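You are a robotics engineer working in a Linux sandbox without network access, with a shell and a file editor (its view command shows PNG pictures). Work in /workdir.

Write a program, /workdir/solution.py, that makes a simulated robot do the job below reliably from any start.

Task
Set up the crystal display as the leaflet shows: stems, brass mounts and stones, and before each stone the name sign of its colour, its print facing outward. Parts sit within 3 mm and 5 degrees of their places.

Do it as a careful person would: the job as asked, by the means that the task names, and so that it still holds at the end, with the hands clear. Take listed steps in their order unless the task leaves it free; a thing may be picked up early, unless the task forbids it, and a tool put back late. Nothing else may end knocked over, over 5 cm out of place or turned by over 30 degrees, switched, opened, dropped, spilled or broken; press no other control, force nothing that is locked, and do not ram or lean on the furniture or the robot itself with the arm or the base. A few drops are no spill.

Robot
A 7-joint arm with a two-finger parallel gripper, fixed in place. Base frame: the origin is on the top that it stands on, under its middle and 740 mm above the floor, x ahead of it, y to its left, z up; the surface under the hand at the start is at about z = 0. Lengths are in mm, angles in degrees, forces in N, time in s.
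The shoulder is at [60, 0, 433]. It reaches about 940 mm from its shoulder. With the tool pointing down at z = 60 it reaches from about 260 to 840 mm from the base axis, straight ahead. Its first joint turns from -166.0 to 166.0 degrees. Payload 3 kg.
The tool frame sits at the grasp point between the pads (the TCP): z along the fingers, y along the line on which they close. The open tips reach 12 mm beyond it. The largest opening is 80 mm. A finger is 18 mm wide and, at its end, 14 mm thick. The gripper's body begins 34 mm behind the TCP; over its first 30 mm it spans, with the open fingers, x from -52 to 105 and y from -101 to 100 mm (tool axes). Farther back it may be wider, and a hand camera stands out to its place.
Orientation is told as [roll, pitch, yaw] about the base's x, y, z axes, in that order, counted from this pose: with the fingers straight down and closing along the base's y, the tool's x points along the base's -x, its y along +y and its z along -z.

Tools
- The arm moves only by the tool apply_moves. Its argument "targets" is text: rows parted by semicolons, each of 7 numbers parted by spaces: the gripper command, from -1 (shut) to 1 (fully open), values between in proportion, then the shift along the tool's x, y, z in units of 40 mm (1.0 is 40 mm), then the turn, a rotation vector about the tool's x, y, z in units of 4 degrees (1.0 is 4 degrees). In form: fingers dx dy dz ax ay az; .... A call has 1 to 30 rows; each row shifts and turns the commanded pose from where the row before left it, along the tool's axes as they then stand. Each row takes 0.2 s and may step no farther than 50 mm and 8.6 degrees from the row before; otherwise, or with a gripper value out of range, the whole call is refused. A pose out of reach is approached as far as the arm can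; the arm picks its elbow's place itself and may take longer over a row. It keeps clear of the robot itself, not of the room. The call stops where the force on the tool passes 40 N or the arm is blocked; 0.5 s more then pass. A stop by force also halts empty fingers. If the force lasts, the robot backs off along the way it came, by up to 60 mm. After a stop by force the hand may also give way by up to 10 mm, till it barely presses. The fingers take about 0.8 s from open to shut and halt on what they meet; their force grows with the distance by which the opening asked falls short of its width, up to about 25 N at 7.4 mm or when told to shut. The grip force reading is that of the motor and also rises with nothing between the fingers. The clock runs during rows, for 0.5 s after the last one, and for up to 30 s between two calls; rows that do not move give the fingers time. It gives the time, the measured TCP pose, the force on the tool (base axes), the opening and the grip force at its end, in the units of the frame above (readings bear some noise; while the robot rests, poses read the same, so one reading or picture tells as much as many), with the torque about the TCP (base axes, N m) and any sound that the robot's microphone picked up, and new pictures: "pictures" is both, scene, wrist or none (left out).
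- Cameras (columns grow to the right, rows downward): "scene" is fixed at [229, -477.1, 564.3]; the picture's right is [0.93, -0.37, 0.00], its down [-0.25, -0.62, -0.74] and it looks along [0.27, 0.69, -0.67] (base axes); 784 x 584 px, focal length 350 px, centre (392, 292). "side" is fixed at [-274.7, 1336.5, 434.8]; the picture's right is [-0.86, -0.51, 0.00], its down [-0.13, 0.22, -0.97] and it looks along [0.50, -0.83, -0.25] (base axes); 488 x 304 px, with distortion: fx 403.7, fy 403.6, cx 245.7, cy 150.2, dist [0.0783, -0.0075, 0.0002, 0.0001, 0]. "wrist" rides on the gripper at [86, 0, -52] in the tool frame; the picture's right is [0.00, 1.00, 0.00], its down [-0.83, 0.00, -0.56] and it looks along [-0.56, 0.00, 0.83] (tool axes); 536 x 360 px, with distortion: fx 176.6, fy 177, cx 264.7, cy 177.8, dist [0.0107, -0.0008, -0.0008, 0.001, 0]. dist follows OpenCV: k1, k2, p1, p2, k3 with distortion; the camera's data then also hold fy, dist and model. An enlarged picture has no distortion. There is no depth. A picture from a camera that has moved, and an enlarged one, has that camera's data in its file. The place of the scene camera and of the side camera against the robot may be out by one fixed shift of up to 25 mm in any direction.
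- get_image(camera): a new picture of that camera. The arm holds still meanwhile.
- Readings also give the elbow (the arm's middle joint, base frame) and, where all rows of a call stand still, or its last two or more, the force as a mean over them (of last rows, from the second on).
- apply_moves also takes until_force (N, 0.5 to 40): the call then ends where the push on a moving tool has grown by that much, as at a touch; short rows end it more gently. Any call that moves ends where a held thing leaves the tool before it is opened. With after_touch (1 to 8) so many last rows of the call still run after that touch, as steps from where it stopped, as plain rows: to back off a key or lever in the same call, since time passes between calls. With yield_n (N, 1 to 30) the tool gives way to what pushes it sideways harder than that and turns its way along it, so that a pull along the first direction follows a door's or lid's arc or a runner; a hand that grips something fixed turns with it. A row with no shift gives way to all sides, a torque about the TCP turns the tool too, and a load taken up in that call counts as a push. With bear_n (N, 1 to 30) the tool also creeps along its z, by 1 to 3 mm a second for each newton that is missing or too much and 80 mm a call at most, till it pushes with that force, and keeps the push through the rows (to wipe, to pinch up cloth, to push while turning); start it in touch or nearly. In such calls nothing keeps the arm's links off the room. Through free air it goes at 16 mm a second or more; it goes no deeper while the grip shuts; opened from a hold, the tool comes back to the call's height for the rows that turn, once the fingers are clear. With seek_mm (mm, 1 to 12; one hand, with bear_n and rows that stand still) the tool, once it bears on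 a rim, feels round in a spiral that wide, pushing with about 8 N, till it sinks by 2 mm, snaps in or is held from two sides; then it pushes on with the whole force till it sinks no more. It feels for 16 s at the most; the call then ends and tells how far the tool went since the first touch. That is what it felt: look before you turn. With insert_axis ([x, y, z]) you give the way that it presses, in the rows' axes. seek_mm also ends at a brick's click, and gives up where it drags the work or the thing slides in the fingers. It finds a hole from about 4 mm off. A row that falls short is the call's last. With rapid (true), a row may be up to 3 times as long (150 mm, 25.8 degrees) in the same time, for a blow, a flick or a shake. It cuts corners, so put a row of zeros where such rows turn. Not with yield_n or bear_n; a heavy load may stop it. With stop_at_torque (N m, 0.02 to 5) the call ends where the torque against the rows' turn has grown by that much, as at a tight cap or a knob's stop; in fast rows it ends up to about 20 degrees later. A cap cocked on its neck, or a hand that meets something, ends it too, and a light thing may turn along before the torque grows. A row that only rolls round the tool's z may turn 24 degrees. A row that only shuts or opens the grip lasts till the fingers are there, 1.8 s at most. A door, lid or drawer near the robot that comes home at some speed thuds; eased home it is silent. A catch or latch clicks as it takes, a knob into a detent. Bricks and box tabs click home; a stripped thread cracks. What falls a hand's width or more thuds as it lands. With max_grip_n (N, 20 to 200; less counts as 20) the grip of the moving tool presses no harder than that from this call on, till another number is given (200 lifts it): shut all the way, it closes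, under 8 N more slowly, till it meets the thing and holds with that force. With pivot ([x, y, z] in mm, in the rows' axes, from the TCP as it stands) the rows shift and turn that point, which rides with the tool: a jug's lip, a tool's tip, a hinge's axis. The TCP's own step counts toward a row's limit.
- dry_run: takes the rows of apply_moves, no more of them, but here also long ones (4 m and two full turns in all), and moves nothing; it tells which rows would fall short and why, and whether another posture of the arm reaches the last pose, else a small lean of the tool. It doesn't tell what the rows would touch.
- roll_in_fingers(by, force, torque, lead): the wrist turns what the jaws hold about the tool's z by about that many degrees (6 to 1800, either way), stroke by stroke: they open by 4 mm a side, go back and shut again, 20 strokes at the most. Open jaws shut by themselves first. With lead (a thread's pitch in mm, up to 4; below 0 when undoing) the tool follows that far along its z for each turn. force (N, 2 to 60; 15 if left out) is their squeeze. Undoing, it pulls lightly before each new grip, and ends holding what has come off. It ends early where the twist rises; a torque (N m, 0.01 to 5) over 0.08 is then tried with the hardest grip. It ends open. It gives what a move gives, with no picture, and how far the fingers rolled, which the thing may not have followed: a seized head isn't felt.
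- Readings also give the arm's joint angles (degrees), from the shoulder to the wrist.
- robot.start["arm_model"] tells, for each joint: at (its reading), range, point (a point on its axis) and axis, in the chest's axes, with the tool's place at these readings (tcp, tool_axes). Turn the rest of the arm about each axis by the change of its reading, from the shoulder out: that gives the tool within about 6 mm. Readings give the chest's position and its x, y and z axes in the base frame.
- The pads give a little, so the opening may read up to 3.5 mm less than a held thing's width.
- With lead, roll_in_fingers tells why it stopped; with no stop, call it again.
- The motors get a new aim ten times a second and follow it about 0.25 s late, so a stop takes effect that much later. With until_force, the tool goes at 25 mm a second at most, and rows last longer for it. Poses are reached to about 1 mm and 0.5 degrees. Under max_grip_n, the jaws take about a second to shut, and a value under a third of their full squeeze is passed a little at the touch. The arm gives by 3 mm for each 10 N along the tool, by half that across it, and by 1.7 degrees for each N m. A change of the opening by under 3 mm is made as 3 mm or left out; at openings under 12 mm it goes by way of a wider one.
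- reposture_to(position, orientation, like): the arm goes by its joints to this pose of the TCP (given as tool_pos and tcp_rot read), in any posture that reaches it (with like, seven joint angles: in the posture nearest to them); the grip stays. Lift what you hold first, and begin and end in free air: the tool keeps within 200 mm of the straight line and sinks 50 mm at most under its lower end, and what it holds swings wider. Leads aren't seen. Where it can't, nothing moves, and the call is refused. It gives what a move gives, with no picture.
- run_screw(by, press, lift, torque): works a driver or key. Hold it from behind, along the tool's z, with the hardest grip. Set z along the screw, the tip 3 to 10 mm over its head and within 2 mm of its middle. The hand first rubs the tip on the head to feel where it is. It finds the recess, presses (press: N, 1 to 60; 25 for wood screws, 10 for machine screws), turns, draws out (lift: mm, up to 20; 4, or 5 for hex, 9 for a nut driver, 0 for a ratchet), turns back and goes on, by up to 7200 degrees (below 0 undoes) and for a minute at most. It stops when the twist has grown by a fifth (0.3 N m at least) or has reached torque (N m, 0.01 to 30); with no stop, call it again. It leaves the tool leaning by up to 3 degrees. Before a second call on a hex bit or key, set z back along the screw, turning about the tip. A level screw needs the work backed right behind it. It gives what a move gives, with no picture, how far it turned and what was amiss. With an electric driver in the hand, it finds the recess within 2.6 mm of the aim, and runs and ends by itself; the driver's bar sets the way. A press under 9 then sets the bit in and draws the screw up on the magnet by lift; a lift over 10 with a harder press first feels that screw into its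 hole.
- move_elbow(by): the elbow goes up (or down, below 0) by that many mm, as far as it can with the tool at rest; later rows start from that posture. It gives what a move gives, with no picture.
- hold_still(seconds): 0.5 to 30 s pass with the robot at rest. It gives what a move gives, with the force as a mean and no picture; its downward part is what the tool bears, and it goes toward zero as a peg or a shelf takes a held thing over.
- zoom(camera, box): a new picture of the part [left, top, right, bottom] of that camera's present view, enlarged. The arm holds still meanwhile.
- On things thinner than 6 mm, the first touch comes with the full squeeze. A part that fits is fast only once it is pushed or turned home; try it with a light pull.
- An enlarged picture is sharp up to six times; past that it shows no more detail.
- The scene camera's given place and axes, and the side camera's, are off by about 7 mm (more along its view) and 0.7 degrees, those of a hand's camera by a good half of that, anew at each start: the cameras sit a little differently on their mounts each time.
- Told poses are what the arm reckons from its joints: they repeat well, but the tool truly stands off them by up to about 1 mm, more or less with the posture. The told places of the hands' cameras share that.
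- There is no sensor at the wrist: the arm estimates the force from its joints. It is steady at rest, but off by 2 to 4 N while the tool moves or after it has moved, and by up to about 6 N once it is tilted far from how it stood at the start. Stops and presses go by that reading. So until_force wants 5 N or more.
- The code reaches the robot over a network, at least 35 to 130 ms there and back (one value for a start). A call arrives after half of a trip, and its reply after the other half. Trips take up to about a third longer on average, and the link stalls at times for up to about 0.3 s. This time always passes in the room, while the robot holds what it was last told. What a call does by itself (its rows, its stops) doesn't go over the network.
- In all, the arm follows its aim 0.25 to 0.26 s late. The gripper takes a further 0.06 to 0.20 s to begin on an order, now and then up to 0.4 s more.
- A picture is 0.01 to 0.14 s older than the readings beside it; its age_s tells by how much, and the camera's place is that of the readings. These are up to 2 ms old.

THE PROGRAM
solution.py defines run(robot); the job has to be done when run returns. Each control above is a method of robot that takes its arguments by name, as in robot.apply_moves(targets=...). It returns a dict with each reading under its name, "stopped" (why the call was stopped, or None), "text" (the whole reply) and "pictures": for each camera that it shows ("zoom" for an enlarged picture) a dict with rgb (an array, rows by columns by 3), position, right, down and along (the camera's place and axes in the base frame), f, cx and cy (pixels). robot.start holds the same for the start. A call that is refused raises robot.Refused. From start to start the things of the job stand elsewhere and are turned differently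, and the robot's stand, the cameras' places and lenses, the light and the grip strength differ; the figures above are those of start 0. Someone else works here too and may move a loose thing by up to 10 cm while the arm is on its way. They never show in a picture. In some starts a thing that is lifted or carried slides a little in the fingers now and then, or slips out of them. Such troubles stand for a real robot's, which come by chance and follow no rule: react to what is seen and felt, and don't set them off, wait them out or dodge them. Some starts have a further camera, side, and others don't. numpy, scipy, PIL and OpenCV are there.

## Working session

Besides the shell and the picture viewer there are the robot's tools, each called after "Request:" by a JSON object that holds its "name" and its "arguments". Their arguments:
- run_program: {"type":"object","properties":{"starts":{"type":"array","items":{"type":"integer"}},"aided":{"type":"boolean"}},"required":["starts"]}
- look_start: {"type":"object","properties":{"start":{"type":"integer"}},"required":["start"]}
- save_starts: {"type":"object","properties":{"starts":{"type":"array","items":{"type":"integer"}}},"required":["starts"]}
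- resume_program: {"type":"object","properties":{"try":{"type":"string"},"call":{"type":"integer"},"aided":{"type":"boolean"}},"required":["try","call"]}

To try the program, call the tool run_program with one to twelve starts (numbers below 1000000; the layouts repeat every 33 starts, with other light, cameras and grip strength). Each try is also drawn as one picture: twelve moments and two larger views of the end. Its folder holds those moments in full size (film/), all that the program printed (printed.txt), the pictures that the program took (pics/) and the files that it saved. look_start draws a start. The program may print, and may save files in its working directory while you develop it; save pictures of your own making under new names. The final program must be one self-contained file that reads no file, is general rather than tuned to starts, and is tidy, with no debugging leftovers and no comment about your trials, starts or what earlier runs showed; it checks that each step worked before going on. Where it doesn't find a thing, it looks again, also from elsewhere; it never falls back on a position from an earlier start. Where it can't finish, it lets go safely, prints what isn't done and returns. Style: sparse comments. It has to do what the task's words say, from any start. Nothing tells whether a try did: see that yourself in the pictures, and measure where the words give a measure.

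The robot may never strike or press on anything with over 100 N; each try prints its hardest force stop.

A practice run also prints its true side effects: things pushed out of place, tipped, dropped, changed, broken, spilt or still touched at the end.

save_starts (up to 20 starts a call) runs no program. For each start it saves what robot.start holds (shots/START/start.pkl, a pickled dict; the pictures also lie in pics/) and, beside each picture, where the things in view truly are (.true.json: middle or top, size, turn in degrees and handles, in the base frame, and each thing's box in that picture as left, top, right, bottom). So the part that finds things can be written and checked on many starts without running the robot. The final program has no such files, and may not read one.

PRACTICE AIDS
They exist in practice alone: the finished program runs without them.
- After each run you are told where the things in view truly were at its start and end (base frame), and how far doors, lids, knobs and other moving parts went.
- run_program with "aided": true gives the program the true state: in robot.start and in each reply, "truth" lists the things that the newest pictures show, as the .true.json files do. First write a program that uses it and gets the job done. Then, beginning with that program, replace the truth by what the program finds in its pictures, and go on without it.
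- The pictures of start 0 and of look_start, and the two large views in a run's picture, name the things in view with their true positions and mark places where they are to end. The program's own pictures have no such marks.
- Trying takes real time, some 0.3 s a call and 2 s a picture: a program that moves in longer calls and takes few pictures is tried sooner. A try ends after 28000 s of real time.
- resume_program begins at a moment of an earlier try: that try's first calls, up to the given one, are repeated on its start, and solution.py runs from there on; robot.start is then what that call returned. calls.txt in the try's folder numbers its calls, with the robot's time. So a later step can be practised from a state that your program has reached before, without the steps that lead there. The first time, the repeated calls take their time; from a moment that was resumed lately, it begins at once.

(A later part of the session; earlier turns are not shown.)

```bash
cd /workdir; cat src/70_job.py src/60_arm.py
```

```text
# ---------------------------------------------------------------- looking over the table

class Trouble(Exception):
    """A step did not work as planned."""


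class Mishap(Trouble):
    what = ''

    def __init__(self, part):
        super().__init__('the %s %s' % (part, self.what))
        self.part = part


class Missing(Mishap):
    what = 'is not where it was'


class Askew(Mishap):
    what = 'sits askew'


FOUND = 0.45
SURVEY = np.array([0, -34, 0, 142, 0, 82, 0.0])
LETTERED = 0.03


class Surveyor:
    """Moves the wrist camera about and keeps the scene up to date."""

    def __init__(self, robot):
        self.arm = Arm(robot)
        self.scene, self.views, self.rng = None, [], np.random.default_rng(0)
        self.part = self.grip = self.held = self.taken = None
        self.last_seen, self.lost, self.failed = {}, [], []

    def balls(self):
        balls = hand_balls(self.arm.opening)
        return np.r_[balls, balls_of(self.part.shape, self.held)] if self.part else balls

    def gripping(self):
        return -min(3.8, self.grip.width / 2) < self.arm.opening - self.grip.width < 2.5

    def check_grip(self):
        part = self.part
        if part:
            part.T = self.arm.T @ self.held
            if not self.gripping():
                self.arm.open_to(0)
            if self.arm.opening < min(3.0, self.grip.width / 2):
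                self.part = None
                raise Missing(part)

    def follow(self, way):
        for a, b in zip(way, way[1:]):
            for q in np.linspace(a, b, int(np.ceil((abs(b - a) / [45, 35, 45, 35, 50, 50, 120]).max())) + 1)[1:]:
                there = self.arm.hop(q)
                self.check_grip()
                if not there or np.linalg.norm(link_frames([q, self.arm.q])[0][:, 3:5].T @ [1, -1], axis=0).max() > 45:
                    return False
        return True

    def travel(self, q):
        arm = self.arm
        for _ in range(4):
            blocks = for_hand(self.scene.blocks(self.part)) + self.scene.room
            way = Router(self.balls(), blocks, [self.scene.low]).route(arm.q, q)
            if way and self.follow(way):
                return
            if arm.stopped:
                raise Trouble('stopped on the way: %s' % arm.stopped)
            if not way:
                arm.slide(shifted(arm.T, 30 * Z), until_force=15)
        if arm.miss(tool_pose(q)) > 6:
            raise Trouble('found no way')

    def see(self, pts, distance=260.0, wish=along(-Z, 70), stay=0.0, border=1.15):
        """A picture of some points, wide if no border is given; the arm stays if it sees them from near enough."""
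        eye = self.arm.T @ CAMERA
        c = apply(inv(eye), pts)
        near = [b.moved(self.arm.T).grown(4) for b in hand_blocks(self.arm.opening)] + STAND
        inner = (pts + 3 * pts.mean(0)) / 4
        if not ((abs(c[:, :2]) < c[:, 2:] * [1.4, 0.95]).all() and np.linalg.norm(c, axis=1).mean() < stay
                and not any(b.hides(eye[:3, 3], pts).any() for b in near)
                and not any(b.grown(6).hides(eye[:3, 3], inner).any() for b in self.scene.blocks())):
            q = plan_view(self.scene, pts, distance, self.arm.q, self.balls(), wish)
            if q is None:
                raise Trouble('found no place to look from')
            self.travel(q)
        return self.arm.look(pts if border else None, border)

    def sweep(self, near=None, known=(), reach=540.0, nooks=False):
        """Wide pictures of what the known views don't show of the mat, those near a point first."""
        scene = self.scene
        pts = mat_grid(scene.table, 10, 35.0, 25).reshape(-1, 3)
        for thing in scene.things[1:] if nooks else ():
            x, y, _ = thing.shape.blocks[0].half
            rim = apply(thing.T, frame(-x - 6, x + 6, -y - 6, y + 6, 6))
            top = level_grid(thing.T, (10 - x, x), (10 - y, y), thing.shape.height + 5, 30.0)
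            pts = np.r_[pts, top.reshape(-1, 3), np.linspace(rim, np.roll(rim, 1, 0), 8, False).reshape(-1, 3)]
        pts = pts[np.min([b.distance(pts) for b in scene.blocks()], 0) > (4 if nooks else 25)]
        pts = pts[(apply(inv(scene.leaflet.T), pts)[:, 0] < 0) | (abs(apply(inv(scene.leaflet.T), pts)[:, 1]) > 230)]
        pts = pts[PLATE.grown(-30 * nooks * (X + Y)).distance(pts + 75 * Z) > 0]
        apart = np.linalg.norm(pts[:, None] - pts, axis=-1)

        def hidden(view):
            return ~view.sees(pts, scene.blocks()) | (np.linalg.norm(pts - view.eye, axis=1) > reach)

        todo, tries = np.all([np.ones(len(pts), bool)] + [hidden(v) for v in known], 0), np.zeros(len(pts))
        while todo.any():
            crowd = (apart < 110) @ todo.astype(int)
            merit = crowd if near is None else 4 * np.minimum(crowd, 15) - np.linalg.norm(pts - near, axis=1)
            k = np.where(todo, merit, -np.inf).argmax()
            if near is None and crowd[k] < 8:
                return
            patch = pts[todo & (apart[k] < 110)]
            tries += apart[k] < 60
            todo &= tries < 1 + nooks
            try:
                view = self.see(patch, 290 if nooks else 340, border=None)
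            except Trouble:
                continue
            todo &= hidden(view)
            yield view

    def survey(self):
        arm = self.arm
        heading = np.degrees(np.arctan2(*(arm.T[:3, 3] - SHOULDER)[1::-1]))
        arm.hop(np.r_[heading, SURVEY[1:]])
        for heading in np.linspace(-90, 90, 7)[::1 if heading < 0 else -1]:
            if arm.hop(np.r_[heading, SURVEY[1:]]):
                self.views.append(arm.look())
        self.scene = Scene(self.views)

    def calibrate(self):
        base = self.scene.base
        views = [self.see(base.points, far, along(base.T[:3, :3] @ way))
                 for far, way in ((260, (1, 0, -1.2)), (300, (0, 1, -3)), (240, (-1, 0, -2)), (300, (0, -1, -1.2)))]
        for spread in ((12, 12, 8, 3), (2, 2, 2, 1)):
            fits = [fit(BASE, base.T, [v], FREE[[0, 1, 2, 5]], spread, STAND) for v in views]
            good = [k for k, f in enumerate(fits) if f.score > 0.45]
            if len(good) < 3:
                raise Trouble('the base is not where it seemed')
            self.arm.error, base.T = calibrate([views[k] for k in good], [fits[k].T for k in good],
                                               self.arm.error, STAND)
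            for view in self.views + views:
                view.mount(self.arm.error)
        self.views += list(self.sweep(known=self.views + views, reach=800.0))
        self.scene = Scene(self.views + views)
        self.scene.base.T = base.T

    def refit(self, thing, views, spread, blocks=None):
        blocks = self.scene.blocks(thing) if blocks is None else blocks
        return fit(thing.shape, thing.T, views, level_ways(thing.shape, thing.T), spread, blocks)

    def find_again(self, thing):
        """Looks for a rack or the base that is not where it seemed."""
        scene, views = self.scene, []
        for view in self.sweep(thing.middle):
            views.append(view)
            found = find_block(thing.shape, views, scene.table, scene.mat, scene.blocks(thing, *scene.parts))
            if found.score > 0.62 and found.seen > 0.6:
                flip = thing.shape is not BASE and found.T[:3, 0] @ thing.T[:3, 0] < 0
                thing.T = found.T @ upright(0, 0, 0, 180 * flip)
                return
        raise Trouble('a rack or the base was not found')

    def see_rack(self, rack, height, wish):
        for again in (False, True):
            if again:
                self.find_again(rack)
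            view = self.see(np.r_[rack.points, rack.points + (height - rack.shape.height) * Z], 300, wish())
            found = self.refit(rack, [view], (10, 10, 4))
            if found.score > 0.5:
                rack.T = found.T
                return view
        raise Trouble('a rack was not found')

    def count_stems(self):
        rack = self.scene.stem_rack

        def wish():
            return along(rack.T[:3, 0] * np.sign(rack.T[:3, 0] @ (rack.middle - SHOULDER)) - 1.2 * Z, 25)

        view = self.see_rack(rack, 135, wish)
        merits = np.zeros((len(STEM_SEATS), len(STEM_LENGTHS)))
        for (i, seat), (length, kind) in itertools.product(enumerate(STEM_SEATS), STEMS.items()):
            found = fit(kind.shape, rack.T @ seat, [view], FREE[[0, 1, 3, 4]], (1, 1, 1, 1), rack.blocks)
            merits[i, np.equal(STEM_LENGTHS, length)] = (found.score - 0.4) * (length - 15)
        for i, k in zip(*optimize.linear_sum_assignment(-merits)):
            kind = STEMS[STEM_LENGTHS[k]]
            self.scene.parts.append(Thing(kind.shape, STEM_SEATS[i], kind, holder=rack))

    def count_signs(self):
        rack = self.scene.sign_rack
        if rack.T[:3, 0] @ self.scene.table[:3, 0] < 0:
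            rack.T = rack.T @ upright(0, 0, 0, 180)
        signs = [Thing(SIGN.shape, seat, SIGN, holder=rack) for seat in SIGN_SEATS]
        self.scene.parts += signs
        view = self.see_rack(rack, 45, lambda: facing(-rack.T[:3, 0]))
        misses = []
        for sign in signs:
            miss = self.print_misses(sign, view)
            for _ in range(2):
                if miss is None:
                    miss = self.print_misses(sign, self.see(sign.points, 250, facing(-sign.T[:3, 0])))
                if miss is None:
                    sign.local = sign.seat = sign.seat @ upright(0, 0, 0, 180)
            misses.append(np.full(len(HUES), 60.0) if miss is None else miss)
        for i, k in zip(*optimize.linear_sum_assignment(misses)):
            signs[i].colour = list(HUES)[k]

    def front(self, sign, view, low, high):
        """The colours of a band across a sign's front and how much lettering it bears, if the view shows it."""
        y, z = np.meshgrid(np.linspace(-20, 20, 41), np.linspace(low, high, 15))
        pts = apply(sign.T, np.c_[np.full(y.size, -2), y.ravel(), z.ravel()])
        pts = pts[view.sees(pts, self.scene.blocks(sign))]
        if len(pts) < 150 or unit(sign.middle - view.eye) @ sign.T[:3, 0] < 0.22:
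            return None, 0.0
        rgb = view.colours(pts)
        return rgb, np.percentile(abs(np.diff(np.log(rgb.sum(1) + 20))), 85)

    def print_misses(self, sign, view):
        """How far the hue of a sign's front is from each colour, or None if no print shows."""
        rgb, lettering = self.front(sign, view, 14, 28)
        if rgb is None:
            return None
        hue, chroma = hue_and_chroma(rgb, self.scene.mat)
        misses = np.median(hue_misses(hue[chroma >= np.median(chroma)]), 0)
        return misses if lettering > LETTERED or misses[:-1].min() < 20 else None

    def read_sign(self, sign, views):
        """Turns a sign's pose over so that its lettering is where the views show it, or else out of their sight."""
        readings = []
        for T in [sign.T] + [sign.T @ SIGN.shape.over(axis) for axis in (Z, X, Y)]:
            sign.T = T
            readings.append(max(((self.front(sign, v, 19.5, 24.5)[1], v, T) for v in views), key=lambda r: r[0]))
        lettering, view, T = max(readings, key=lambda r: r[0])
        sign.unread = lettering < 2 * LETTERED
        sign.T = min(readings, key=lambda r: r[0])[2] if sign.unread else T
        misses = None if sign.unread else self.print_misses(sign, view)
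        if misses is not None:
            others = [p.colour for p in self.scene.parts if p.kind is SIGN and p is not sign]
            sign.colour = min((miss, c) for miss, c in zip(misses, HUES) if c not in others)[1]

    def read_leaflet(self):
        leaflet = self.scene.leaflet
        lower = frame(0, SHEET_HEIGHT / 2, -SHEET_WIDTH / 2, SHEET_WIDTH / 2, 0)
        for far, aside in ((330, 0), (300, 0.4), (300, -0.4), (420, 0)):
            view = self.see(apply(leaflet.T @ SHEET, lower), far, along(leaflet.T[:3, :3] @ [1, aside, -0.9], 25))
            leaflet.T = self.refit(leaflet, [view], (12, 12, 2)).T
            design = read_design(view, leaflet.T)
            if design:
                return design
        raise Trouble('the leaflet could not be read')

    def forget(self, part):
        for thing in [p for p in self.scene.parts if p.rests_on(part)]:
            self.last_seen[thing.kind.name, thing.colour] = thing.middle
            self.lost.append((thing.kind, thing.colour))
            self.scene.parts.remove(thing)

    def twin(self, thing):
        return next((p for p in self.scene.parts if p.kind is thing.kind and p.colour and p.colour == thing.colour), None)

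    def notice(self, view):
        """Adds the upright mounts and stones that a view shows unaccounted for; tells whether there were any."""
        scene, news = self.scene, False
        for blob in [b for b in Backdrop(scene, view).blobs() if b.grain < 2.5][:6]:
            score, thing = scene.explain(blob, [view])
            if score < 0.42 or any(np.linalg.norm(p.middle - thing.middle) < 15 for p in scene.parts):
                continue
            twin = self.twin(thing)
            if twin:
                if twin.holder or twin is self.part or self.shown(twin, view):
                    continue
                scene.parts.remove(twin)
            scene.parts.append(thing)
            news = True
        return news

    def shown(self, part, view):
        """Whether a wide view shows something in a loose part's place, or None if that is out of its sight."""
        pts = (part.points[::3] + part.middle) / 2
        if not view.sees(pts, [b.grown(3) for b in self.scene.blocks(part)]).all():
            return None
        return bool((stands_out(view.colours(pts), self.scene.mat_in(view)) > 0.5).mean() >= 0.25)

    def miss(self, view):
        """Forgets the loose parts nearby that a wide view doesn't show in their places."""
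        scene, count = self.scene, len(self.scene.parts)
        for part in [p for p in scene.parts if not p.holder and np.linalg.norm(p.middle - view.eye) < 330]:
            if self.shown(part, view) is False:
                self.forget(part)
        return len(scene.parts) < count

    def gather(self, views):
        """Takes a closer look at whatever stands on the mat unaccounted for."""
        scene, spots = self.scene, []
        for blob in sorted((b for v in views for b in Backdrop(scene, v).blobs()), key=lambda b: b.grain):
            spot = blob.view.on_level(blob.uv, 22)[0]
            if all(np.linalg.norm(spot - s) > 35 for _, s in spots):
                score, thing = scene.explain(blob, views)
                if score > 0.12:
                    spots.append((score, thing.middle))
        for _, spot in sorted(spots, key=lambda s: (s[0] < 0.28, np.arctan2(s[1][1], s[1][0]))):
            if self.scene.missing() and all(np.linalg.norm(p.middle - spot) > 25 for p in scene.parts):
                self.notice(self.see(spot + corners(box((-45, -45, -25), (45, 45, 40))), 330, stay=600))

    def identify(self, spot, wanted):
        """Looks at a spot from three sides and adds the wanted part that is there, however it lies."""
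        scene, backdrops = self.scene, []
        border = 1 + max(kind.shape.radius for kind, _ in wanted) / 22
        for _ in range(3):
            wish = unlike([spot - b.view.eye for b in backdrops])
            backdrops.append(Backdrop(scene, self.see(spot + ring(25, 0, 8), 230, wish, border=border)))
        found = [(scene.pose_of(kind, spot, backdrops), kind, colour) for kind, colour in wanted]
        (score, overlap, T), kind, colour = max(found, key=lambda f: f[0][0] * f[0][1])
        if score > FOUND and score * overlap > 0.25:
            thing = Thing(kind.shape, T, kind, colour)
            if kind is SIGN:
                self.read_sign(thing, [b.view for b in backdrops])
            scene.parts.append(thing)

    def search(self, kind, colour):
        """Looks for a part, from where it was last seen outward; tells whether it turned up."""
        before, spots = self.scene.missing().count((kind, colour)), []
        near = self.last_seen.get((kind.name, colour), self.scene.base.middle) * [1, 1, 0]
        for view in self.sweep(near, reach=420.0, nooks=True):
            self.miss(view)
            for blob in Backdrop(self.scene, view).blobs(on_wood=True)[:4]:
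                wanted = [w for k, w in enumerate(self.scene.missing())
                          if may_be(*w, blob.colour) and w not in self.scene.missing()[:k]]
                if (wanted and blob.grain < 3 and COVERED.distance(blob.spot) > 0
                        and all(np.linalg.norm(blob.spot - s) > 25 for s in spots)):
                    spots.append(blob.spot)
                    with contextlib.suppress(Trouble):
                        self.identify(blob.spot, wanted)
                if self.scene.missing().count((kind, colour)) < before:
                    return True
        return False

    def recover(self):
        """Looks for what has just gone astray, which may lie in the way."""
        while self.lost and not self.part:
            wanted = self.lost.pop()
            if wanted in self.scene.missing():
                self.search(*wanted)

    def take_stock(self):
        self.survey()
        self.calibrate()
        self.count_stems()
        design = self.read_leaflet()
        self.count_signs()
        self.gather(self.views)
        for view in self.sweep(self.scene.base.middle, self.views) if self.scene.missing() else ():
            self.gather([view])
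            if not self.scene.missing():
                break
        self.lost = self.scene.missing()
        self.recover()
        return design


# ---------------------------------------------------------------- driving the arm

FINEST = 0.19


class Arm:
    """The robot's controls in terms of poses, with its latest readings."""

    def __init__(self, robot):
        self.robot = robot
        self.grip = 1.0
        self.error = np.eye(4)
        self.read(robot.start)

    def read(self, reply):
        self.reply = reply
        R = Rotation.from_euler('xyz', reply['tcp_rot'], degrees=True).as_matrix() @ DOWN
        self.T = pose(reply['tool_pos'], R)
        self.q = np.array(reply['joint angles'], float)
        self.opening = float(reply['gripper_width'])
        self.force = np.array(reply['ft_force'], float)
        self.stopped = reply['stopped']

    def rows(self, start, goal, step, rest=0):
        shift, spin = goal[:3, 3] - start[:3, 3], rotvec(start[:3, :3].T @ goal[:3, :3])
        count = int(np.clip(np.ceil(max(np.linalg.norm(shift) / step, np.linalg.norm(spin) / 6)), 1, 30 - rest))
        rows = [np.r_[self.grip, (start[:3, :3] @ turn(spin, k / count)).T @ shift / count / 40, spin / count / 4]
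                for k in range(count)]
        rows += [np.r_[self.grip, np.zeros(6)]] * rest
        return ';'.join(' '.join('%.5f' % v for v in row) for row in rows)

    def miss(self, goal):
        return np.linalg.norm(goal[:3, 3] - self.T[:3, 3])

    def slide(self, goal, step=20.0, rest=0, **options):
        """Moves the tool in a straight line; tells whether it went unhindered."""
        self.read(self.robot.apply_moves(targets=self.rows(self.T, goal, step, rest), **options))
        return not self.stopped and self.miss(goal) < 3

    def settle(self, goal, within=0.35, tries=5):
        """Corrects the small sideways miss that a move leaves."""
        for _ in range(tries):
            miss = (goal - self.T)[:3, 3]
            if np.hypot(*miss[:2]) < within:
                return
            self.slide(pose(self.T[:3, 3] + miss * [0.7, 0.7, 0.5], goal[:3, :3]))

    def open_to(self, width):
        self.grip = float(np.clip(width / 40 - 1, -1, 1))
        self.slide(self.T, rest=2)

    def hop(self, q):
        T = tool_pose(q)
        angles = Rotation.from_matrix(T[:3, :3] @ DOWN.T).as_euler('xyz', degrees=True)
        try:
            self.read(self.robot.reposture_to(position=T[:3, 3].tolist(), orientation=angles.tolist(),
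                                              like=q.tolist()))
        except self.robot.Refused:
            for step in np.linspace(self.q, q, int(abs(q - self.q).max() / 8) + 2)[1:]:
                if not self.slide(tool_pose(step)):
                    return False
        return not self.stopped and self.miss(T) < 6

    def look(self, around=None, border=1.15):
        """A wrist picture, enlarged to the given points if there are any."""
        if around is None:
            picture = self.robot.get_image(camera='wrist')['pictures']['wrist']
        else:
            lens = self.robot.start['pictures']['wrist']
            size = np.array(lens['rgb'].shape[1::-1], float)
            c = apply(inv(self.T @ CAMERA @ self.error), around)
            uv = np.clip(c[:, :2] / np.maximum(c[:, 2:], 1) * lens['f'] + [lens['cx'], lens['cy']], 0, size)
            least = max(1 / 6, FINEST * lens['f'] / np.linalg.norm(c, axis=1).min())
            half = size / 2 * min(max((np.ptp(uv, axis=0) * border / size).max(), least), 0.99)
            middle = np.clip((uv.min(0) + uv.max(0)) / 2, half, size - half)
            frame_box = np.r_[middle - half, middle + half].round(1).tolist()
            picture = self.robot.zoom(camera='wrist', box=frame_box)['pictures']['zoom']
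        return View(picture, self.T, self.opening).mount(self.error)
```

```bash
cd /workdir; cat dev/log.py dev/truthlog.py dev/log2.py | cut -c1-200; ls runs | tail -15
```

```text
import pickle,time,traceback,sys
np.set_printoptions(suppress=True,precision=2,linewidth=160)
_look=Arm.look;SHOTS=[];IDENTS=[];FITS=[];T0=time.time()
def look(self,around=None,border=1.15):
    v=_look(self,around,border);v.n=len(SHOTS);d=v.__dict__.copy();del d['smooth'];d['rgb']=cv2.imencode('.png',v.rgb)[1] if v.n<0 else v.rgb;SHOTS.append(('',d));return v
Arm.look=look
SHAPES={id(BASE):'BASE',id(STEM_RACK):'STEM_RACK',id(SIGN_RACK):'SIGN_RACK',id(LEAFLET):'LEAFLET',id(SIGN.shape):'SIGN.shape',id(MOUNT.shape):'MOUNT.shape'}
SHAPES.update({id(k.shape):'STEMS[%d].shape'%n for n,k in STEMS.items()});SHAPES.update({id(k.shape):'STONES["%s"].shape'%n for n,k in STONES.items()})
_fit=fit
def fit(shape,T,views,ways,spread,blocks=(),trust=None,lengthwise=False):
    f=_fit(shape,T,views,ways,spread,blocks,trust,lengthwise);who=sys._getframe(1).f_code.co_name
    if who in('refit','refined'): who=sys._getframe(2).f_code.co_name
    if who[0]!='<' and who not in('explain','count_stems','find_block','pose_of'):
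        v=views[-1];name=SHAPES.get(id(shape),'?')
        FITS.append((v.n,who,name,T,f.T,np.array(ways),spread,trust,list(map(tuple,blocks)),v.T))
        A=v.tool[:3,:3].T if 'hold' in who else np.eye(3)
        print('   fit#%d %s %s score %.2f seen %.2f d'%(v.n,who,name[:14],f.score,f.seen),A@(apply(f.T,shape.middle)-apply(T,shape.middle)),A@rotvec(f.T[:3,:3]@T[:3,:3].T))
    return f
_slide=Arm.slide
def slide(self,goal,step=20.0,rest=0,**o):
    a=self.T;r=_slide(self,goal,step,rest,**o)
    print('   slide',goal[:3,3]-a[:3,3],o or '','miss',self.T[:3,3]-goal[:3,3],'F',self.force.round(1),'w %.1f'%self.opening,self.stopped or '',self.reply.get('sound') or '')
    return r
Arm.slide=slide
_hop=Arm.hop
def hop(self,q):
    if not hasattr(self.robot,'_rp'):
        rp=self.robot._rp=self.robot.reposture_to
        def wrapped(**k):
            try: return rp(**k)
            except Exception as e: print('   REFUSED',e,self.q.round(),np.round(k['like']),np.round(k['position']),np.round(k['orientation']));raise
        self.robot.reposture_to=wrapped
    r=_hop(self,q)
    if not r or abs(self.q-q).max()>10: print('   hop',r,(self.q-q).round(),self.stopped)
    return r
Arm.hop=hop
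def dump(S):
    sc=S.scene
    pickle.dump((SHOTS,S.arm.error,dict(table=sc.table,mat=sc.mat,things=[t.T for t in sc.things],parts=[(p.kind.name,p.shape.height,p.colour,p.T) for p in sc.parts]),FITS,IDENTS),open('shots.pkl','wb
    print('END real %.0f clock %.0f'%(time.time()-T0,S.arm.reply['clock']));print('\n'*3000)
_ex=Scene.explain
def explain(self,blob,views,*a):
    s,t=_ex(self,blob,views,*a)
    if len(views)==1 and t: print('   blob#%d'%blob.view.n,blob.colour,'%.2f'%s,t,t.T[:3,3].round(1),round(yaw_of(t.T)),'tilt %d'%angle(t.T[:3,2],Z))
    return s,t
Scene.explain=explain
_pm=Surveyor.print_misses
def pm(self,sign,view):
    r=_pm(self,sign,view);print('   print#%d'%view.n,None if r is None else r.round());return r
Surveyor.print_misses=pm

KNOWN={};LAST=[]
def true_of(kind,colour,p):
    c=[t for t in LAST if kind.name in t['name'] and (colour or '') in t['name']]
    return min(c,key=lambda t:np.linalg.norm(t['centre']-p)) if c else None
def versus(kind,colour,T):
    m=apply(T,kind.shape.middle);t=true_of(kind,colour,m)
    return 'err %s lean %.0f/%d'%((m-t['centre']).round(1),lean_of(T),t['tilt']) if t else 'lean %.0f/?'%lean_of(T)
def watch(robot):
    def note(r):
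        if r.get('truth'): LAST[:]=r['truth']
        for t in r.get('truth') or []:
            c=np.array(t['centre']);L=KNOWN.setdefault(t['name'],[])
            if not L or min(np.linalg.norm(c-p) for p in L)>3:
                if L: print('      truth',t['name'],c,'yaw',t['yaw'],'tilt',t['tilt'])
                L.append(c)
    note(robot.start)
    for name in ('zoom','get_image','apply_moves','reposture_to'):
        def mk(f,name):
            def g(**k):
                r=f(**k);note(r)
                if 'heard' in r['text'] or 'sound' in r['text'] or 'microph' in r['text']: print('      SOUND',{k:v for k,v in r.items() if 'sound' in k or 'hear' in k})
                return r
            return g
        setattr(robot,name,mk(getattr(robot,name),name))

def _wrap(cls,name,before=None,after=None):
    f=getattr(cls,name)
    def g(self,*a,**k):
        if before: before(self,*a)
        r=f(self,*a,**k)
        if after: after(self,r,*a)
        return r
    setattr(cls,name,g)
clock=lambda s:'t=%.0f'%s.arm.reply['clock']
_wrap(Handler,'grasp',lambda s,p,plan:print('TAKE',p,p.T[:3,3].round(),'cost %.1f'%plan.cost,tuple(plan.grip),'tilt %d/%d'%(angle(plan.take.at[:3,2],-Z),angle(plan.leave.at[:3,2],-Z)),'lean %d'%lean_o
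_wrap(Handler,'put',lambda s,h,seat:print('PUT',s.part,((h.T@seat) if h else seat)[:3,3].round(1),'on',(h if h.kind else 'block') if h else 'mat',clock(s)))
_wrap(Handler,'feel_in',None,lambda s,r,mouth,n:print('FEEL',s.part,r,(s.arm.T-mouth)[:3,3],'toolx',mouth[:2,0].round(1),'pecks',PECKS[0]))
_wrap(Handler,'check_hold',None,lambda s,r,v:print('SLID' if r else 'HOLD','#%d'%v.n,s.part,s.held[:3,3].round(1),versus(s.part.kind,s.part.colour,s.part.T)))
_wrap(Handler,'sits',None,lambda s,r,p,v:print('SITS' if r else 'NOTSITS',p,(p.T-p.home)[:3,3]+(p.T-p.home)[:3,:3]@p.shape.middle,'lean %.1f'%lean_of(p.T)))
_wrap(Handler,'drag',lambda s,h,d:print('DRAG',h,d,h.holder.T[:3,3],yaw_of(h.holder.T)),lambda s,r,h,d:print('DRAGGED',h.holder.T[:3,3],yaw_of(h.holder.T)))
_wrap(Surveyor,'notice',None,lambda s,r,v:r and print('NOTICE #%d'%v.n,s.scene.parts[-1],s.scene.parts[-1].T[:3,3].round()))
_wrap(Surveyor,'search',lambda s,k,c:print('SEARCH',k.name,c,'#%d'%len(SHOTS),clock(s)),lambda s,r,k,c:print('SEARCHED',r,'#%d'%len(SHOTS)))
_wrap(Surveyor,'read_sign',None,lambda s,r,p,v:print('READ',p,'unread' if p.unread else 'read','lean %.0f'%lean_of(p.T),'front',-p.T[:3,0].round(1)))
_wrap(Handler,'push',None,lambda s,r,p,*a:print('PUSH',p,r,p.middle.round()))
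_wrap(Builder,'rescue',lambda s,p,o:print('RESCUE',p,'real %.0f'%(time.time()-T0)))
_wrap(Builder,'dig_out',lambda s,p,*o:print('DIG',p,'real %.0f'%(time.time()-T0)))
def snap(sc): return dict(table=sc.table,mat=sc.mat,things=[t.T for t in sc.things],parts=[(p.kind.name,p.shape.height,p.colour,p.T) for p in sc.parts])
def ident(sc,r,kind,spot,bd):
    m=apply(r[2],kind.shape.middle);colour=next((c for c,k in STONES.items() if k is kind),None)
    print('IDENT #%d'%bd[0].view.n,kind.name,colour or '','score %.2f ov %.2f'%r[:2],m.round(),versus(kind,colour,r[2]))
    IDENTS.append(([b.view.n for b in bd],spot,(kind.name,kind.shape.height,colour),snap(sc),r,true_of(kind,colour,m)))
_wrap(Scene,'pose_of',None,ident)
_wrap(Surveyor,'forget',lambda s,p:print('FORGET',p,p.T[:3,3].round(),clock(s)))
_wrap(Surveyor,'take_stock',None,lambda s,r:print('STOCK',r,'base',s.scene.base.T[:3,3],yaw_of(s.scene.base.T),[(str(p),p.T[:2,3].round().tolist()) for p in s.scene.parts if not p.holder],clock(s)))
PECKS=[0];BUILDER=[];_nt=next_try
def next_try(tried,spread):
    PECKS[0]=len(tried)+1;return _nt(tried,spread)
def run(robot):
    watch(robot);B=Builder(robot);BUILDER[:]=[B]
    try:
        try: B.build()
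        except Trouble as t: print('Not done:',t)
        B.finish();print('BASE',B.scene.base.T[:3,3],yaw_of(B.scene.base.T))
    except Exception: print(traceback.format_exc())
    dump(B)
020_start47
021_start47
022_start47
023_start33
023_start34
023_start36
023_start37
023_start38
023_start39
023_start40
023_start41
023_start42
023_start43
023_start45
023_start46
```

```bash
cd /workdir; grep -n -E '^(TAKE|PUT|FEEL|HOLD|SLID|SITS|NOTSITS|Trouble|Not done|SEARCH|FORGET|READ)' runs/023_start37/printed.txt | cut -c1-170 | head -60; ls runs/023_start37 runs/023_start37/film | head -40
```

```text
47:TAKE green sign [179. -47.  11.] cost 10.6 (0, 28, 50, 4, 0.0, (0, 12), 9, 0.0) tilt 40/39 lean 0 t=84
59:Trouble: the hand met something at the green sign
60:TAKE green sign [179. -48.  10.] cost 13.3 (0, 28, 50, 2.5, 0.0, (0, 0), 0.0, 0.0) tilt 40/45 lean 4 t=110
70:Trouble: the hand met something at the green sign
71:TAKE green sign [180. -49.   9.] cost 18.1 (0, 28, 50, 4, 0.0, (0, 12), 9, 0.0) tilt 40/39 lean 0 t=119
83:Trouble: the hand met something at the green sign
84:TAKE green sign [179. -49.  10.] cost 21.1 (0, 28, 50, 2.5, 0.0, (0, 0), 0.0, 0.0) tilt 40/45 lean 4 t=128
95:Trouble: the hand met something at the green sign
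96:TAKE green sign [179. -50.  10.] cost 26.1 (0, 28, 50, 4, 0.0, (0, 12), 9, 0.0) tilt 40/39 lean 0 t=138
108:Trouble: the hand met something at the green sign
109:TAKE green sign [179. -48.  11.] cost 29.7 (0, 28, 50, 2.5, 0.0, (0, 0), 0.0, 0.0) tilt 40/45 lean 4 t=146
119:Trouble: the hand met something at the green sign
120:TAKE green sign [179. -49.   9.] cost 34.1 (0, 28, 50, 4, 0.0, (0, 12), 9, 0.0) tilt 40/39 lean 0 t=156
130:Trouble: the hand met something at the green sign
131:TAKE green sign [180. -49.  10.] cost 38.1 (0, 28, 50, 4, 0.0, (0, 12), 9, 0.0) tilt 40/39 lean 0 t=165
143:Trouble: the hand met something at the green sign
144:TAKE green sign [180. -49.  10.] cost 42.1 (0, 28, 50, 4, 0.0, (0, 12), 9, 0.0) tilt 40/39 lean 0 t=174
159:PUT green sign [246.3 170.2  23. ] on block t=188
173:HOLD #50 green sign [-19.5  -0.2  32.7] err [ 1.2 -0.  -2.9] lean 3/3
180:HOLD #51 green sign [-19.6  -0.2  32.6] err [ 1.1 -0.8 -3.1] lean 0/0
187:FEEL green sign True [-0.16 -0.02 -2.87] toolx [-0.7 -0. ] pecks 1
196:SITS green sign [-0.13 -0.14 -0.02] lean 0.0
197:TAKE purple sign [260. -53.  10.] cost 6.4 (0, 28, 50, 2.5, 0.0, (0, 0), 0.0, 0.0) tilt 30/29 lean 0 t=205
214:PUT purple sign [246.  293.8  22.5] on block t=223
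223:HOLD #56 purple sign [-15.9   0.3  22.9] err [ 1.3 -0.3 -1.3] lean 3/2
236:HOLD #57 purple sign [-15.4   0.1  23.7] err [ 1.1 -0.  -1.8] lean 0/1
243:FEEL purple sign True [ 0.57 -0.48 -3.57] toolx [-0.8 -0. ] pecks 1
251:SITS purple sign [ 0.15 -0.01 -0.02] lean 0.0
252:TAKE yellow sign [220. -51.  10.] cost 8.2 (0, 28, 50, 2.5, 0.0, (0, 0), 0.0, 0.0) tilt 35/35 lean 0 t=244
263:PUT yellow sign [246.9  46.1  22.4] on block t=266
267:HOLD #62 yellow sign [-16.3  -0.   23. ] lean 1/?
279:HOLD #63 yellow sign [-16.3  -0.   23.2] lean 0/?
285:FEEL yellow sign True [ 0.11  0.32 -3.91] toolx [-0.8  0. ] pecks 1
292:SITS yellow sign [-0.01 -0.4   0.03] lean 0.0
293:TAKE blue sign [300. -55.  10.] cost 10.0 (0, 28, 50, 4, 0.0, (0, 12), 9, 0.0) tilt 20/20 lean 0 t=281
309:PUT blue sign [246.1 108.   22.6] on block t=298
314:HOLD #68 blue sign [-10.3  -0.2  39. ] err [ 1.3 -0.2 -1. ] lean 0/1
327:HOLD #69 blue sign [-9.9  0.1 39.5] err [ 1.8  0.5 -1.8] lean 0/1
337:FEEL blue sign True [-0.39  0.44 -1.96] toolx [-0.9 -0. ] pecks 1
347:NOTSITS blue sign [0. 0. 0.] lean 0.0
352:SITS blue sign [-0.71 -0.64 -0.05] lean 3.4
353:TAKE pink sign [340. -57.  10.] cost 5.3 (90, 28, 4, 0, 0, (0, 0), 0.0, 0.0) tilt 20/20 lean 0 t=318
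367:PUT pink sign [245.9 232.6  23. ] on block t=339
373:HOLD #75 pink sign [-9.2 -0.5 27.3] err [ 0.2  0.7 -0.2] lean 1/0
386:HOLD #76 pink sign [-9.4 -0.3 27.3] err [ 0.3  1.8 -0.5] lean 1/1
394:FEEL pink sign True [ 0.35  0.27 -1.76] toolx [-0.  -0.9] pecks 1
403:SITS pink sign [ 0.27 -0.19 -0.01] lean 0.0
404:TAKE 120 mm stem [416. 575.  12.] cost 2.0 (0, 98, 10, 0, 0.0, (0, 0), 0.0, 0.0) tilt 19/20 lean 0 t=358
419:PUT 120 mm stem [298.8 170.9  14.1] on block t=380
426:HOLD #81 120 mm stem [-33.6  -0.4  92. ] err [0.5 0.2 0.5] lean 0/0
433:HOLD #82 120 mm stem [-33.2  -0.2  92.3] err [-0.  -0.3  0.8] lean 0/0
439:FEEL 120 mm stem True [ 0.15  0.58 -3.67] toolx [-0.7 -0.7] pecks 1
447:SITS 120 mm stem [-0.29 -0.32 -0.06] lean 0.0
448:TAKE 90 mm stem [410. 375.  12.] cost 2.6 (0, 68, 10, 0, 0.0, (0, 0), 0.0, 0.0) tilt 30/30 lean 0 t=400
462:PUT 90 mm stem [298.7 108.2  14.4] on block t=423
468:HOLD #87 90 mm stem [-34.3   0.2  59.8] err [ 0.1 -0.2  0.6] lean 0/0
475:HOLD #88 90 mm stem [-34.7   0.   60. ] err [-0.  -0.4 -0. ] lean 0/0
482:FEEL 90 mm stem True [ 0.19 -0.34 -3.52] toolx [-0.7  0.4] pecks 1
490:SITS 90 mm stem [-0.31  0.01 -0.03] lean 0.0
491:TAKE 90 mm stem [414. 524.  12.] cost 1.5 (0, 68, 10, 0, 0.0, (0, 0), 0.0, 0.0) tilt 10/10 lean 0 t=440
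runs/023_start37:
calls.txt
film
film.png
pics
printed.txt
shots.pkl
solution.py

runs/023_start37/film:
00_0s.png
01_39s.png
02_79s.png
03_125s.png
04_180s.png
05_252s.png
06_316s.png
07_436s.png
08_599s.png
09_738s.png
10_866s.png
11_984s.png
```

```bash
cd /workdir; sed -n '47,70p;144,160p;293,353p' runs/023_start37/printed.txt | cut -c1-190; grep -n -E 'blue sign|sign_blue|truth' runs/023_start37/printed.txt | sed -n 1,200p | grep -i blue | cut -c1-150
```

```text
TAKE green sign [179. -47.  11.] cost 10.6 (0, 28, 50, 4, 0.0, (0, 12), 9, 0.0) tilt 40/39 lean 0 t=84
   slide [0. 0. 0.]  miss [0.  0.4 0.1] F [ 0.4 -0.7  1. ] w 64.0  
   fit#24 check_seat SIGN_RACK score 0.77 seen 0.28 d [ 0.61 -1.86 -1.01] [ 0.    0.   -0.16]
   fit#24 measure SIGN.shape score 0.74 seen 0.79 d [ 0.05 -0.04 -0.03] [0. 0. 0.]
   slide [  1.05  -2.14 -50.71] {'until_force': 10} miss [ 0.45 -0.56  0.21] F [ 2.2  0.1 -1.4] w 64.0  
   fit#25 check_seat SIGN_RACK score 0.88 seen 0.30 d [ 0.07 -0.43 -0.04] [ 0.    0.   -0.07]
   fit#25 measure SIGN.shape score 0.61 seen 0.79 d [-0.09 -0.06 -0.03] [0. 0. 0.]
   fit#25 measure SIGN.shape score 0.60 seen 0.79 d [-0.02 -0.   -0.  ] [ 0.03 -0.17  0.  ]
   fit#25 measure SIGN.shape score 0.76 seen 0.79 d [-2.4   1.43  0.36] [-1.5  -3.85 -0.06]
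   slide [-13.19   2.65 -10.01] {'until_force': 10} miss [10.89 -2.15  8.51] F [ 0.3 -2.3 -0.8] w 64.0  
   slide [1.19 1.79 2.33]  miss [-0.39 -0.19 -0.03] F [ 1.1 -2.2 -1.2] w 64.0  
   slide [ 0.39  0.19 50.03]  miss [ 0.51  0.21 -0.13] F [-0.2 -1.4 -1.6] w 64.0  
Trouble: the hand met something at the green sign
TAKE green sign [179. -48.  10.] cost 13.3 (0, 28, 50, 2.5, 0.0, (0, 0), 0.0, 0.0) tilt 40/45 lean 4 t=110
   slide [0. 0. 0.]  miss [ 0.   0.  -0.2] F [-0.2 -1.5 -1.4] w 64.0  
   fit#27 check_seat SIGN_RACK score 0.84 seen 0.23 d [0.02 0.27 0.08] [0.   0.   0.04]
   fit#27 measure SIGN.shape score 0.86 seen 0.79 d [ 0.6  -0.23 -0.01] [0. 0. 0.]
   slide [-12.11  -2.02 -48.44] {'until_force': 10} miss [-0.19 -0.78  0.14] F [-0.3 -1.7 -1.7] w 64.0  
   fit#28 check_seat SIGN_RACK score 0.82 seen 0.28 d [-0.21  0.08 -0.47] [ 0.    0.   -0.02]
   fit#28 measure SIGN.shape score 0.68 seen 0.79 d [-0.47 -0.43 -0.08] [0. 0. 0.]
   slide [-19.19   1.56 -18.82] {'until_force': 10} miss [12.79 -0.86 11.42] F [ 0.7 -0.8 -0.7] w 64.0 stopped in row 5: the force on the tool changed by as much as was asked; the commanded 
   slide [1.47 2.26 8.76]  miss [-0.27 -0.36 -0.36] F [ 0.1 -1.4 -2.2] w 64.0  
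   slide [17.74 -0.09 47.2 ]  miss [0.46 0.49 0.8 ] F [ 0.9 -0.4 -1.5] w 64.0  
Trouble: the hand met something at the green sign
TAKE green sign [180. -49.  10.] cost 42.1 (0, 28, 50, 4, 0.0, (0, 12), 9, 0.0) tilt 40/39 lean 0 t=174
   slide [0. 0. 0.]  miss [ 0.   0.  -0.2] F [ 1.1 -1.4 -1.9] w 64.0  
   fit#48 check_seat SIGN_RACK score 0.78 seen 0.29 d [-0.07  0.12 -0.33] [ 0.    0.   -0.03]
   fit#48 measure SIGN.shape score 0.67 seen 0.79 d [-0.   -0.06 -0.02] [0. 0. 0.]
   slide [ -0.03   0.68 -49.81] {'until_force': 10} miss [-0.57  0.22  1.01] F [ 0.  -2.  -0.6] w 64.0  
   fit#49 check_seat SIGN_RACK score 0.87 seen 0.29 d [ 0.01 -0.17  0.35] [ 0.    0.   -0.01]
   fit#49 measure SIGN.shape score 0.59 seen 0.79 d [-0.02 -0.05 -0.06] [0. 0. 0.]
   fit#49 measure SIGN.shape score 0.60 seen 0.79 d [-0.01 -0.   -0.  ] [ 0.   -0.09  0.  ]
   fit#49 measure SIGN.shape score 0.75 seen 0.79 d [-0.62 -0.05 -1.85] [ 0.05  2.98 -0.14]
   slide [ -7.96   0.03 -13.54] {'until_force': 10} miss [ 0.16 -0.03 -0.36] F [ 0.  -1.2 -2.2] w 64.0  
   slide [0. 0. 0.]  miss [0. 0. 0.] F [ 0.  -0.9 -1.8] w 49.3  
      truth green name sign [180. -49.  46.] yaw -93.0 tilt 0
   slide [ 0.  0. 18.] {'until_force': 25} miss [ 0.1 -0.4  0.4] F [ 1.1 -3.  -2.6] w 49.3  
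      truth green name sign [202. -49. 110.] yaw -93.0 tilt 0
   slide [23.81 -0.76 65.38] {'until_force': 25} miss [-0.81  0.86 -1.08] F [ 0.6 -2.  -1.1] w 49.3  
PUT green sign [246.3 170.2  23. ] on block t=188
      truth green name sign [214. -53. 150.] yaw -93.0 tilt 0
TAKE blue sign [300. -55.  10.] cost 10.0 (0, 28, 50, 4, 0.0, (0, 12), 9, 0.0) tilt 20/20 lean 0 t=281
   slide [0. 0. 0.]  miss [ 0.4 -0.2 -0.1] F [ 1.4 -2.2 -1.8] w 64.0  
   fit#66 check_seat SIGN_RACK score 0.94 seen 0.25 d [-0.07  0.07 -0.08] [0.   0.   0.06]
   fit#66 measure SIGN.shape score 0.68 seen 0.79 d [ 0.09 -0.43 -0.02] [0. 0. 0.]
   slide [ -0.43   0.22 -50.05] {'until_force': 10} miss [-0.77  0.78 -0.45] F [ 0.7 -1.4 -0.1] w 64.0  
   fit#67 check_seat SIGN_RACK score 0.87 seen 0.25 d [-0.12 -0.13  0.27] [0.   0.   0.02]
   fit#67 measure SIGN.shape score 0.58 seen 0.79 d [ 0.14 -0.25 -0.17] [0. 0. 0.]
   fit#67 measure SIGN.shape score 0.60 seen 0.79 d [-0.01 -0.1  -0.  ] [ 0.81 -0.04  0.  ]
   fit#67 measure SIGN.shape score 0.85 seen 0.79 d [ 0.97  0.05 -1.1 ] [-0.28 -1.05  0.04]
   slide [ -3.8   -0.48 -13.74] {'until_force': 10} miss [0.7  0.08 0.84] F [ 0.5 -2.3 -0.5] w 64.0  
   slide [-0.49 -0.06 -0.42]  miss [0.29 0.16 0.32] F [-0.5 -2.1 -1.7] w 64.0  
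   slide [0. 0. 0.]  miss [-0.7 -0.5  0.1] F [-0.1 -1.1 -1.8] w 49.3  
      truth blue name sign [300. -56.  45.] yaw -93.0 tilt 0
   slide [ 0.  0. 18.] {'until_force': 25} miss [-0.1 -0.1 -0.2] F [ 0.  -2.1 -1.5] w 49.3  
      truth blue name sign [300. -55. 115.] yaw -93.0 tilt 0
   slide [ 0.1  0.1 70.2] {'until_force': 25} miss [ 0.1  0.5 -0.8] F [ 1.9 -1.2 -1.2] w 49.3  
PUT blue sign [246.1 108.   22.6] on block t=298
      truth blue name sign [245. 108. 112.] yaw -90.0 tilt 1
   fit#68 check_hold SIGN.shape score 0.89 seen 0.94 d [-0.54 -0.17 -0.11] [0.1  0.22 0.27]
   fit#68 check_hold SIGN.shape score 0.84 seen 0.93 d [ 1.42 -0.22 -4.39] [ 0.   -0.03 -0.  ]
   fit#68 check_hold SIGN.shape score 0.88 seen 0.93 d [-0.43  0.01  0.36] [0.   0.19 0.15]
HOLD #68 blue sign [-10.3  -0.2  39. ] err [ 1.3 -0.2 -1. ] lean 0/1
   fit#68 check_seat BASE score 0.95 seen 0.23 d [ 0.68  0.15 -0.07] [ 0.    0.   -0.03]
      truth blue name sign [246. 108.  72.] yaw -90.0 tilt 1
   slide [  0.39   0.41 -40.48] {'until_force': 8} miss [ 0.51  0.09 -0.02] F [ 0.6 -2.  -1.4] w 49.3  
   fit#69 check_hold SIGN.shape score 0.69 seen 0.94 d [-0.19  0.1   0.35] [0.06 0.22 0.08]
   fit#69 check_hold SIGN.shape score 0.69 seen 0.94 d [ 1.26  0.1  -3.51] [ 0.    0.16 -0.  ]
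   fit#69 check_hold SIGN.shape score 0.70 seen 0.94 d [-0.28  0.02  0.23] [0.09 0.11 0.11]
   fit#69 check_hold SIGN.shape score 0.45 seen 0.98 d [-2.24 -0.16 -5.69] [ 0.   -6.35  0.  ]
   fit#69 check_hold SIGN.shape score 0.63 seen 0.96 d [-2.71 -0.23 -2.41] [ 0.08 -2.52  0.18]
   fit#69 check_hold SIGN.shape score 0.45 seen 1.00 d [ 0.03 -0.14  0.88] [-0.    0.44  0.  ]
   fit#69 check_hold SIGN.shape score 0.45 seen 1.00 d [-0.04 -0.04  0.04] [0.01 0.02 0.03]
   fit#69 check_hold SIGN.shape score 0.45 seen 1.00 d [ 2.66 -0.05 -7.2 ] [-0.    0.47  0.  ]
   fit#69 check_hold SIGN.shape score 0.46 seen 1.00 d [-0.01 -0.13 -0.01] [0.06 0.07 0.05]
HOLD #69 blue sign [-9.9  0.1 39.5] err [ 1.8  0.5 -1.8] lean 0/1
   fit#69 check_seat BASE score 0.90 seen 0.26 d [-0.53  0.01  0.03] [0.   0.   0.04]
      truth blue name sign [245. 108.  52.] yaw -90.0 tilt 1
   slide [ -0.51  -0.34 -19.64] {'until_force': 8} miss [-0.59 -0.06 -0.26] F [ 1.4 -2.  -1.1] w 49.3  
   slide [0.41 0.04 0.13]  miss [ 0.29  0.76 -0.53] F [ 1.2 -1.7 -1.8] w 49.3  
   slide [-0.08 -0.52  0.33]  miss [-0.02 -0.68  0.67] F [ 1.1 -1.1 -2.1] w 49.3  
   slide [-0.01  0.32 -0.17]  miss [-0.09 -0.42 -0.13] F [ 1.9 -1.3 -2.7] w 49.3  
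   slide [ 0.06  0.39 -0.02]  miss [ 0.64  0.41 -0.48] F [ 1.1 -2.2 -1.1] w 49.3  
   slide [-0.43 -0.17  0.23]  miss [-0.77  0.27 -0.13] F [ 0.7 -1.7 -1.4] w 49.3  
   slide [ 0.    0.   -5.14] {'until_force': 6} miss [0.2  0.1  1.54] F [ 0.8 -1.5 -1.6] w 49.3 stopped in row 7: the force on the tool changed by as much as was asked; the commanded pose no
FEEL blue sign True [-0.39  0.44 -1.96] toolx [-0.9 -0. ] pecks 1
   slide [ 0.    0.   -5.04] {'until_force': 7} miss [0.1  0.   4.94] F [ 0.4 -1.  -1. ] w 49.3 stopped in row 2: the force on the tool changed by as much as was asked; the commanded pose no
   slide [0.  0.  0.5]  miss [-0.1  0.   0.4] F [-0.2 -1.5 -2. ] w 49.3  
      truth blue name sign [259. 123.  34.] yaw -71.0 tilt 90
   slide [0. 0. 0.]  miss [-0.1  0.   0. ] F [-0.2 -1.5 -1.5] w 58.2  
   slide [ 4.57  0.01 12.79]  miss [ 0.03 -0.41 -0.49] F [-0.2 -1.9 -0.3] w 58.2  
   slide [-0.03  0.41 20.49]  miss [0.03 0.49 0.61] F [ 1.2 -2.2 -1.2] w 58.2  
   fit#70 measure SIGN.shape score 0.23 seen 0.79 d [-0.99 -0.08 -0.04] [0. 0. 0.]
   fit#70 measure SIGN.shape score 0.26 seen 0.79 d [-1.48  0.24 -0.05] [-0.69 -4.34 -0.  ]
   fit#70 measure SIGN.shape score 0.26 seen 0.79 d [-0.08 -0.01  0.05] [-0.29 -0.75 -0.08]
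NOTSITS blue sign [0. 0. 0.] lean 0.0
   fit#71 check_seat BASE score 0.87 seen 0.23 d [0.05 0.47 0.42] [0.   0.   0.04]
   fit#71 measure SIGN.shape score 0.38 seen 0.77 d [-1.46 -0.26 -0.01] [0. 0. 0.]
   fit#71 measure SIGN.shape score 0.53 seen 0.77 d [-0.79 -0.64 -0.02] [ 1.85 -2.27 -0.  ]
   fit#71 measure SIGN.shape score 0.56 seen 0.77 d [ 0.08  0.   -0.02] [ 0.02 -0.59  0.28]
SITS blue sign [-0.71 -0.64 -0.05] lean 3.4
TAKE pink sign [340. -57.  10.] cost 5.3 (90, 28, 4, 0, 0, (0, 0), 0.0, 0.0) tilt 20/20 lean 0 t=318
293:TAKE blue sign [300. -55.  10.] cost 10.0 (0, 28, 50, 4, 0.0, (0, 12), 9, 0.0) tilt 20/20 lean 0 t=281
305:      truth blue name sign [300. -56.  45.] yaw -93.0 tilt 0
307:      truth blue name sign [300. -55. 115.] yaw -93.0 tilt 0
309:PUT blue sign [246.1 108.   22.6] on block t=298
310:      truth blue name sign [245. 108. 112.] yaw -90.0 tilt 1
314:HOLD #68 blue sign [-10.3  -0.2  39. ] err [ 1.3 -0.2 -1. ] lean 0/1
316:      truth blue name sign [246. 108.  72.] yaw -90.0 tilt 1
327:HOLD #69 blue sign [-9.9  0.1 39.5] err [ 1.8  0.5 -1.8] lean 0/1
329:      truth blue name sign [245. 108.  52.] yaw -90.0 tilt 1
337:FEEL blue sign True [-0.39  0.44 -1.96] toolx [-0.9 -0. ] pecks 1
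340:      truth blue name sign [259. 123.  34.] yaw -71.0 tilt 90
347:NOTSITS blue sign [0. 0. 0.] lean 0.0
352:SITS blue sign [-0.71 -0.64 -0.05] lean 3.4
1031:      truth blue lapis stone [ 321. -137.   46.] yaw -114.0 tilt 0
1033:      truth blue lapis stone [ 321. -136.  126.] yaw -114.0 tilt 0
1036:      truth blue lapis stone [ 342. -147.  206.] yaw -114.0 tilt 0
1037:      truth blue lapis stone [346.  -6. 198.] yaw -58.0 tilt 1
1039:      truth blue lapis stone [300. 109. 194.] yaw 0.0 tilt 1
1047:      truth blue lapis stone [300. 110. 176.] yaw 0.0 tilt 1
1055:      truth blue lapis stone [300. 109. 155.] yaw 0.0 tilt 1
1058:      truth blue lapis stone [300. 109. 150.] yaw 0.0 tilt 1
1061:      truth blue lapis stone [301. 110. 147.] yaw 0.0 tilt 1
1124:SITS blue sign [-0.52 -0.03 -0.  ] lean 0.0
```

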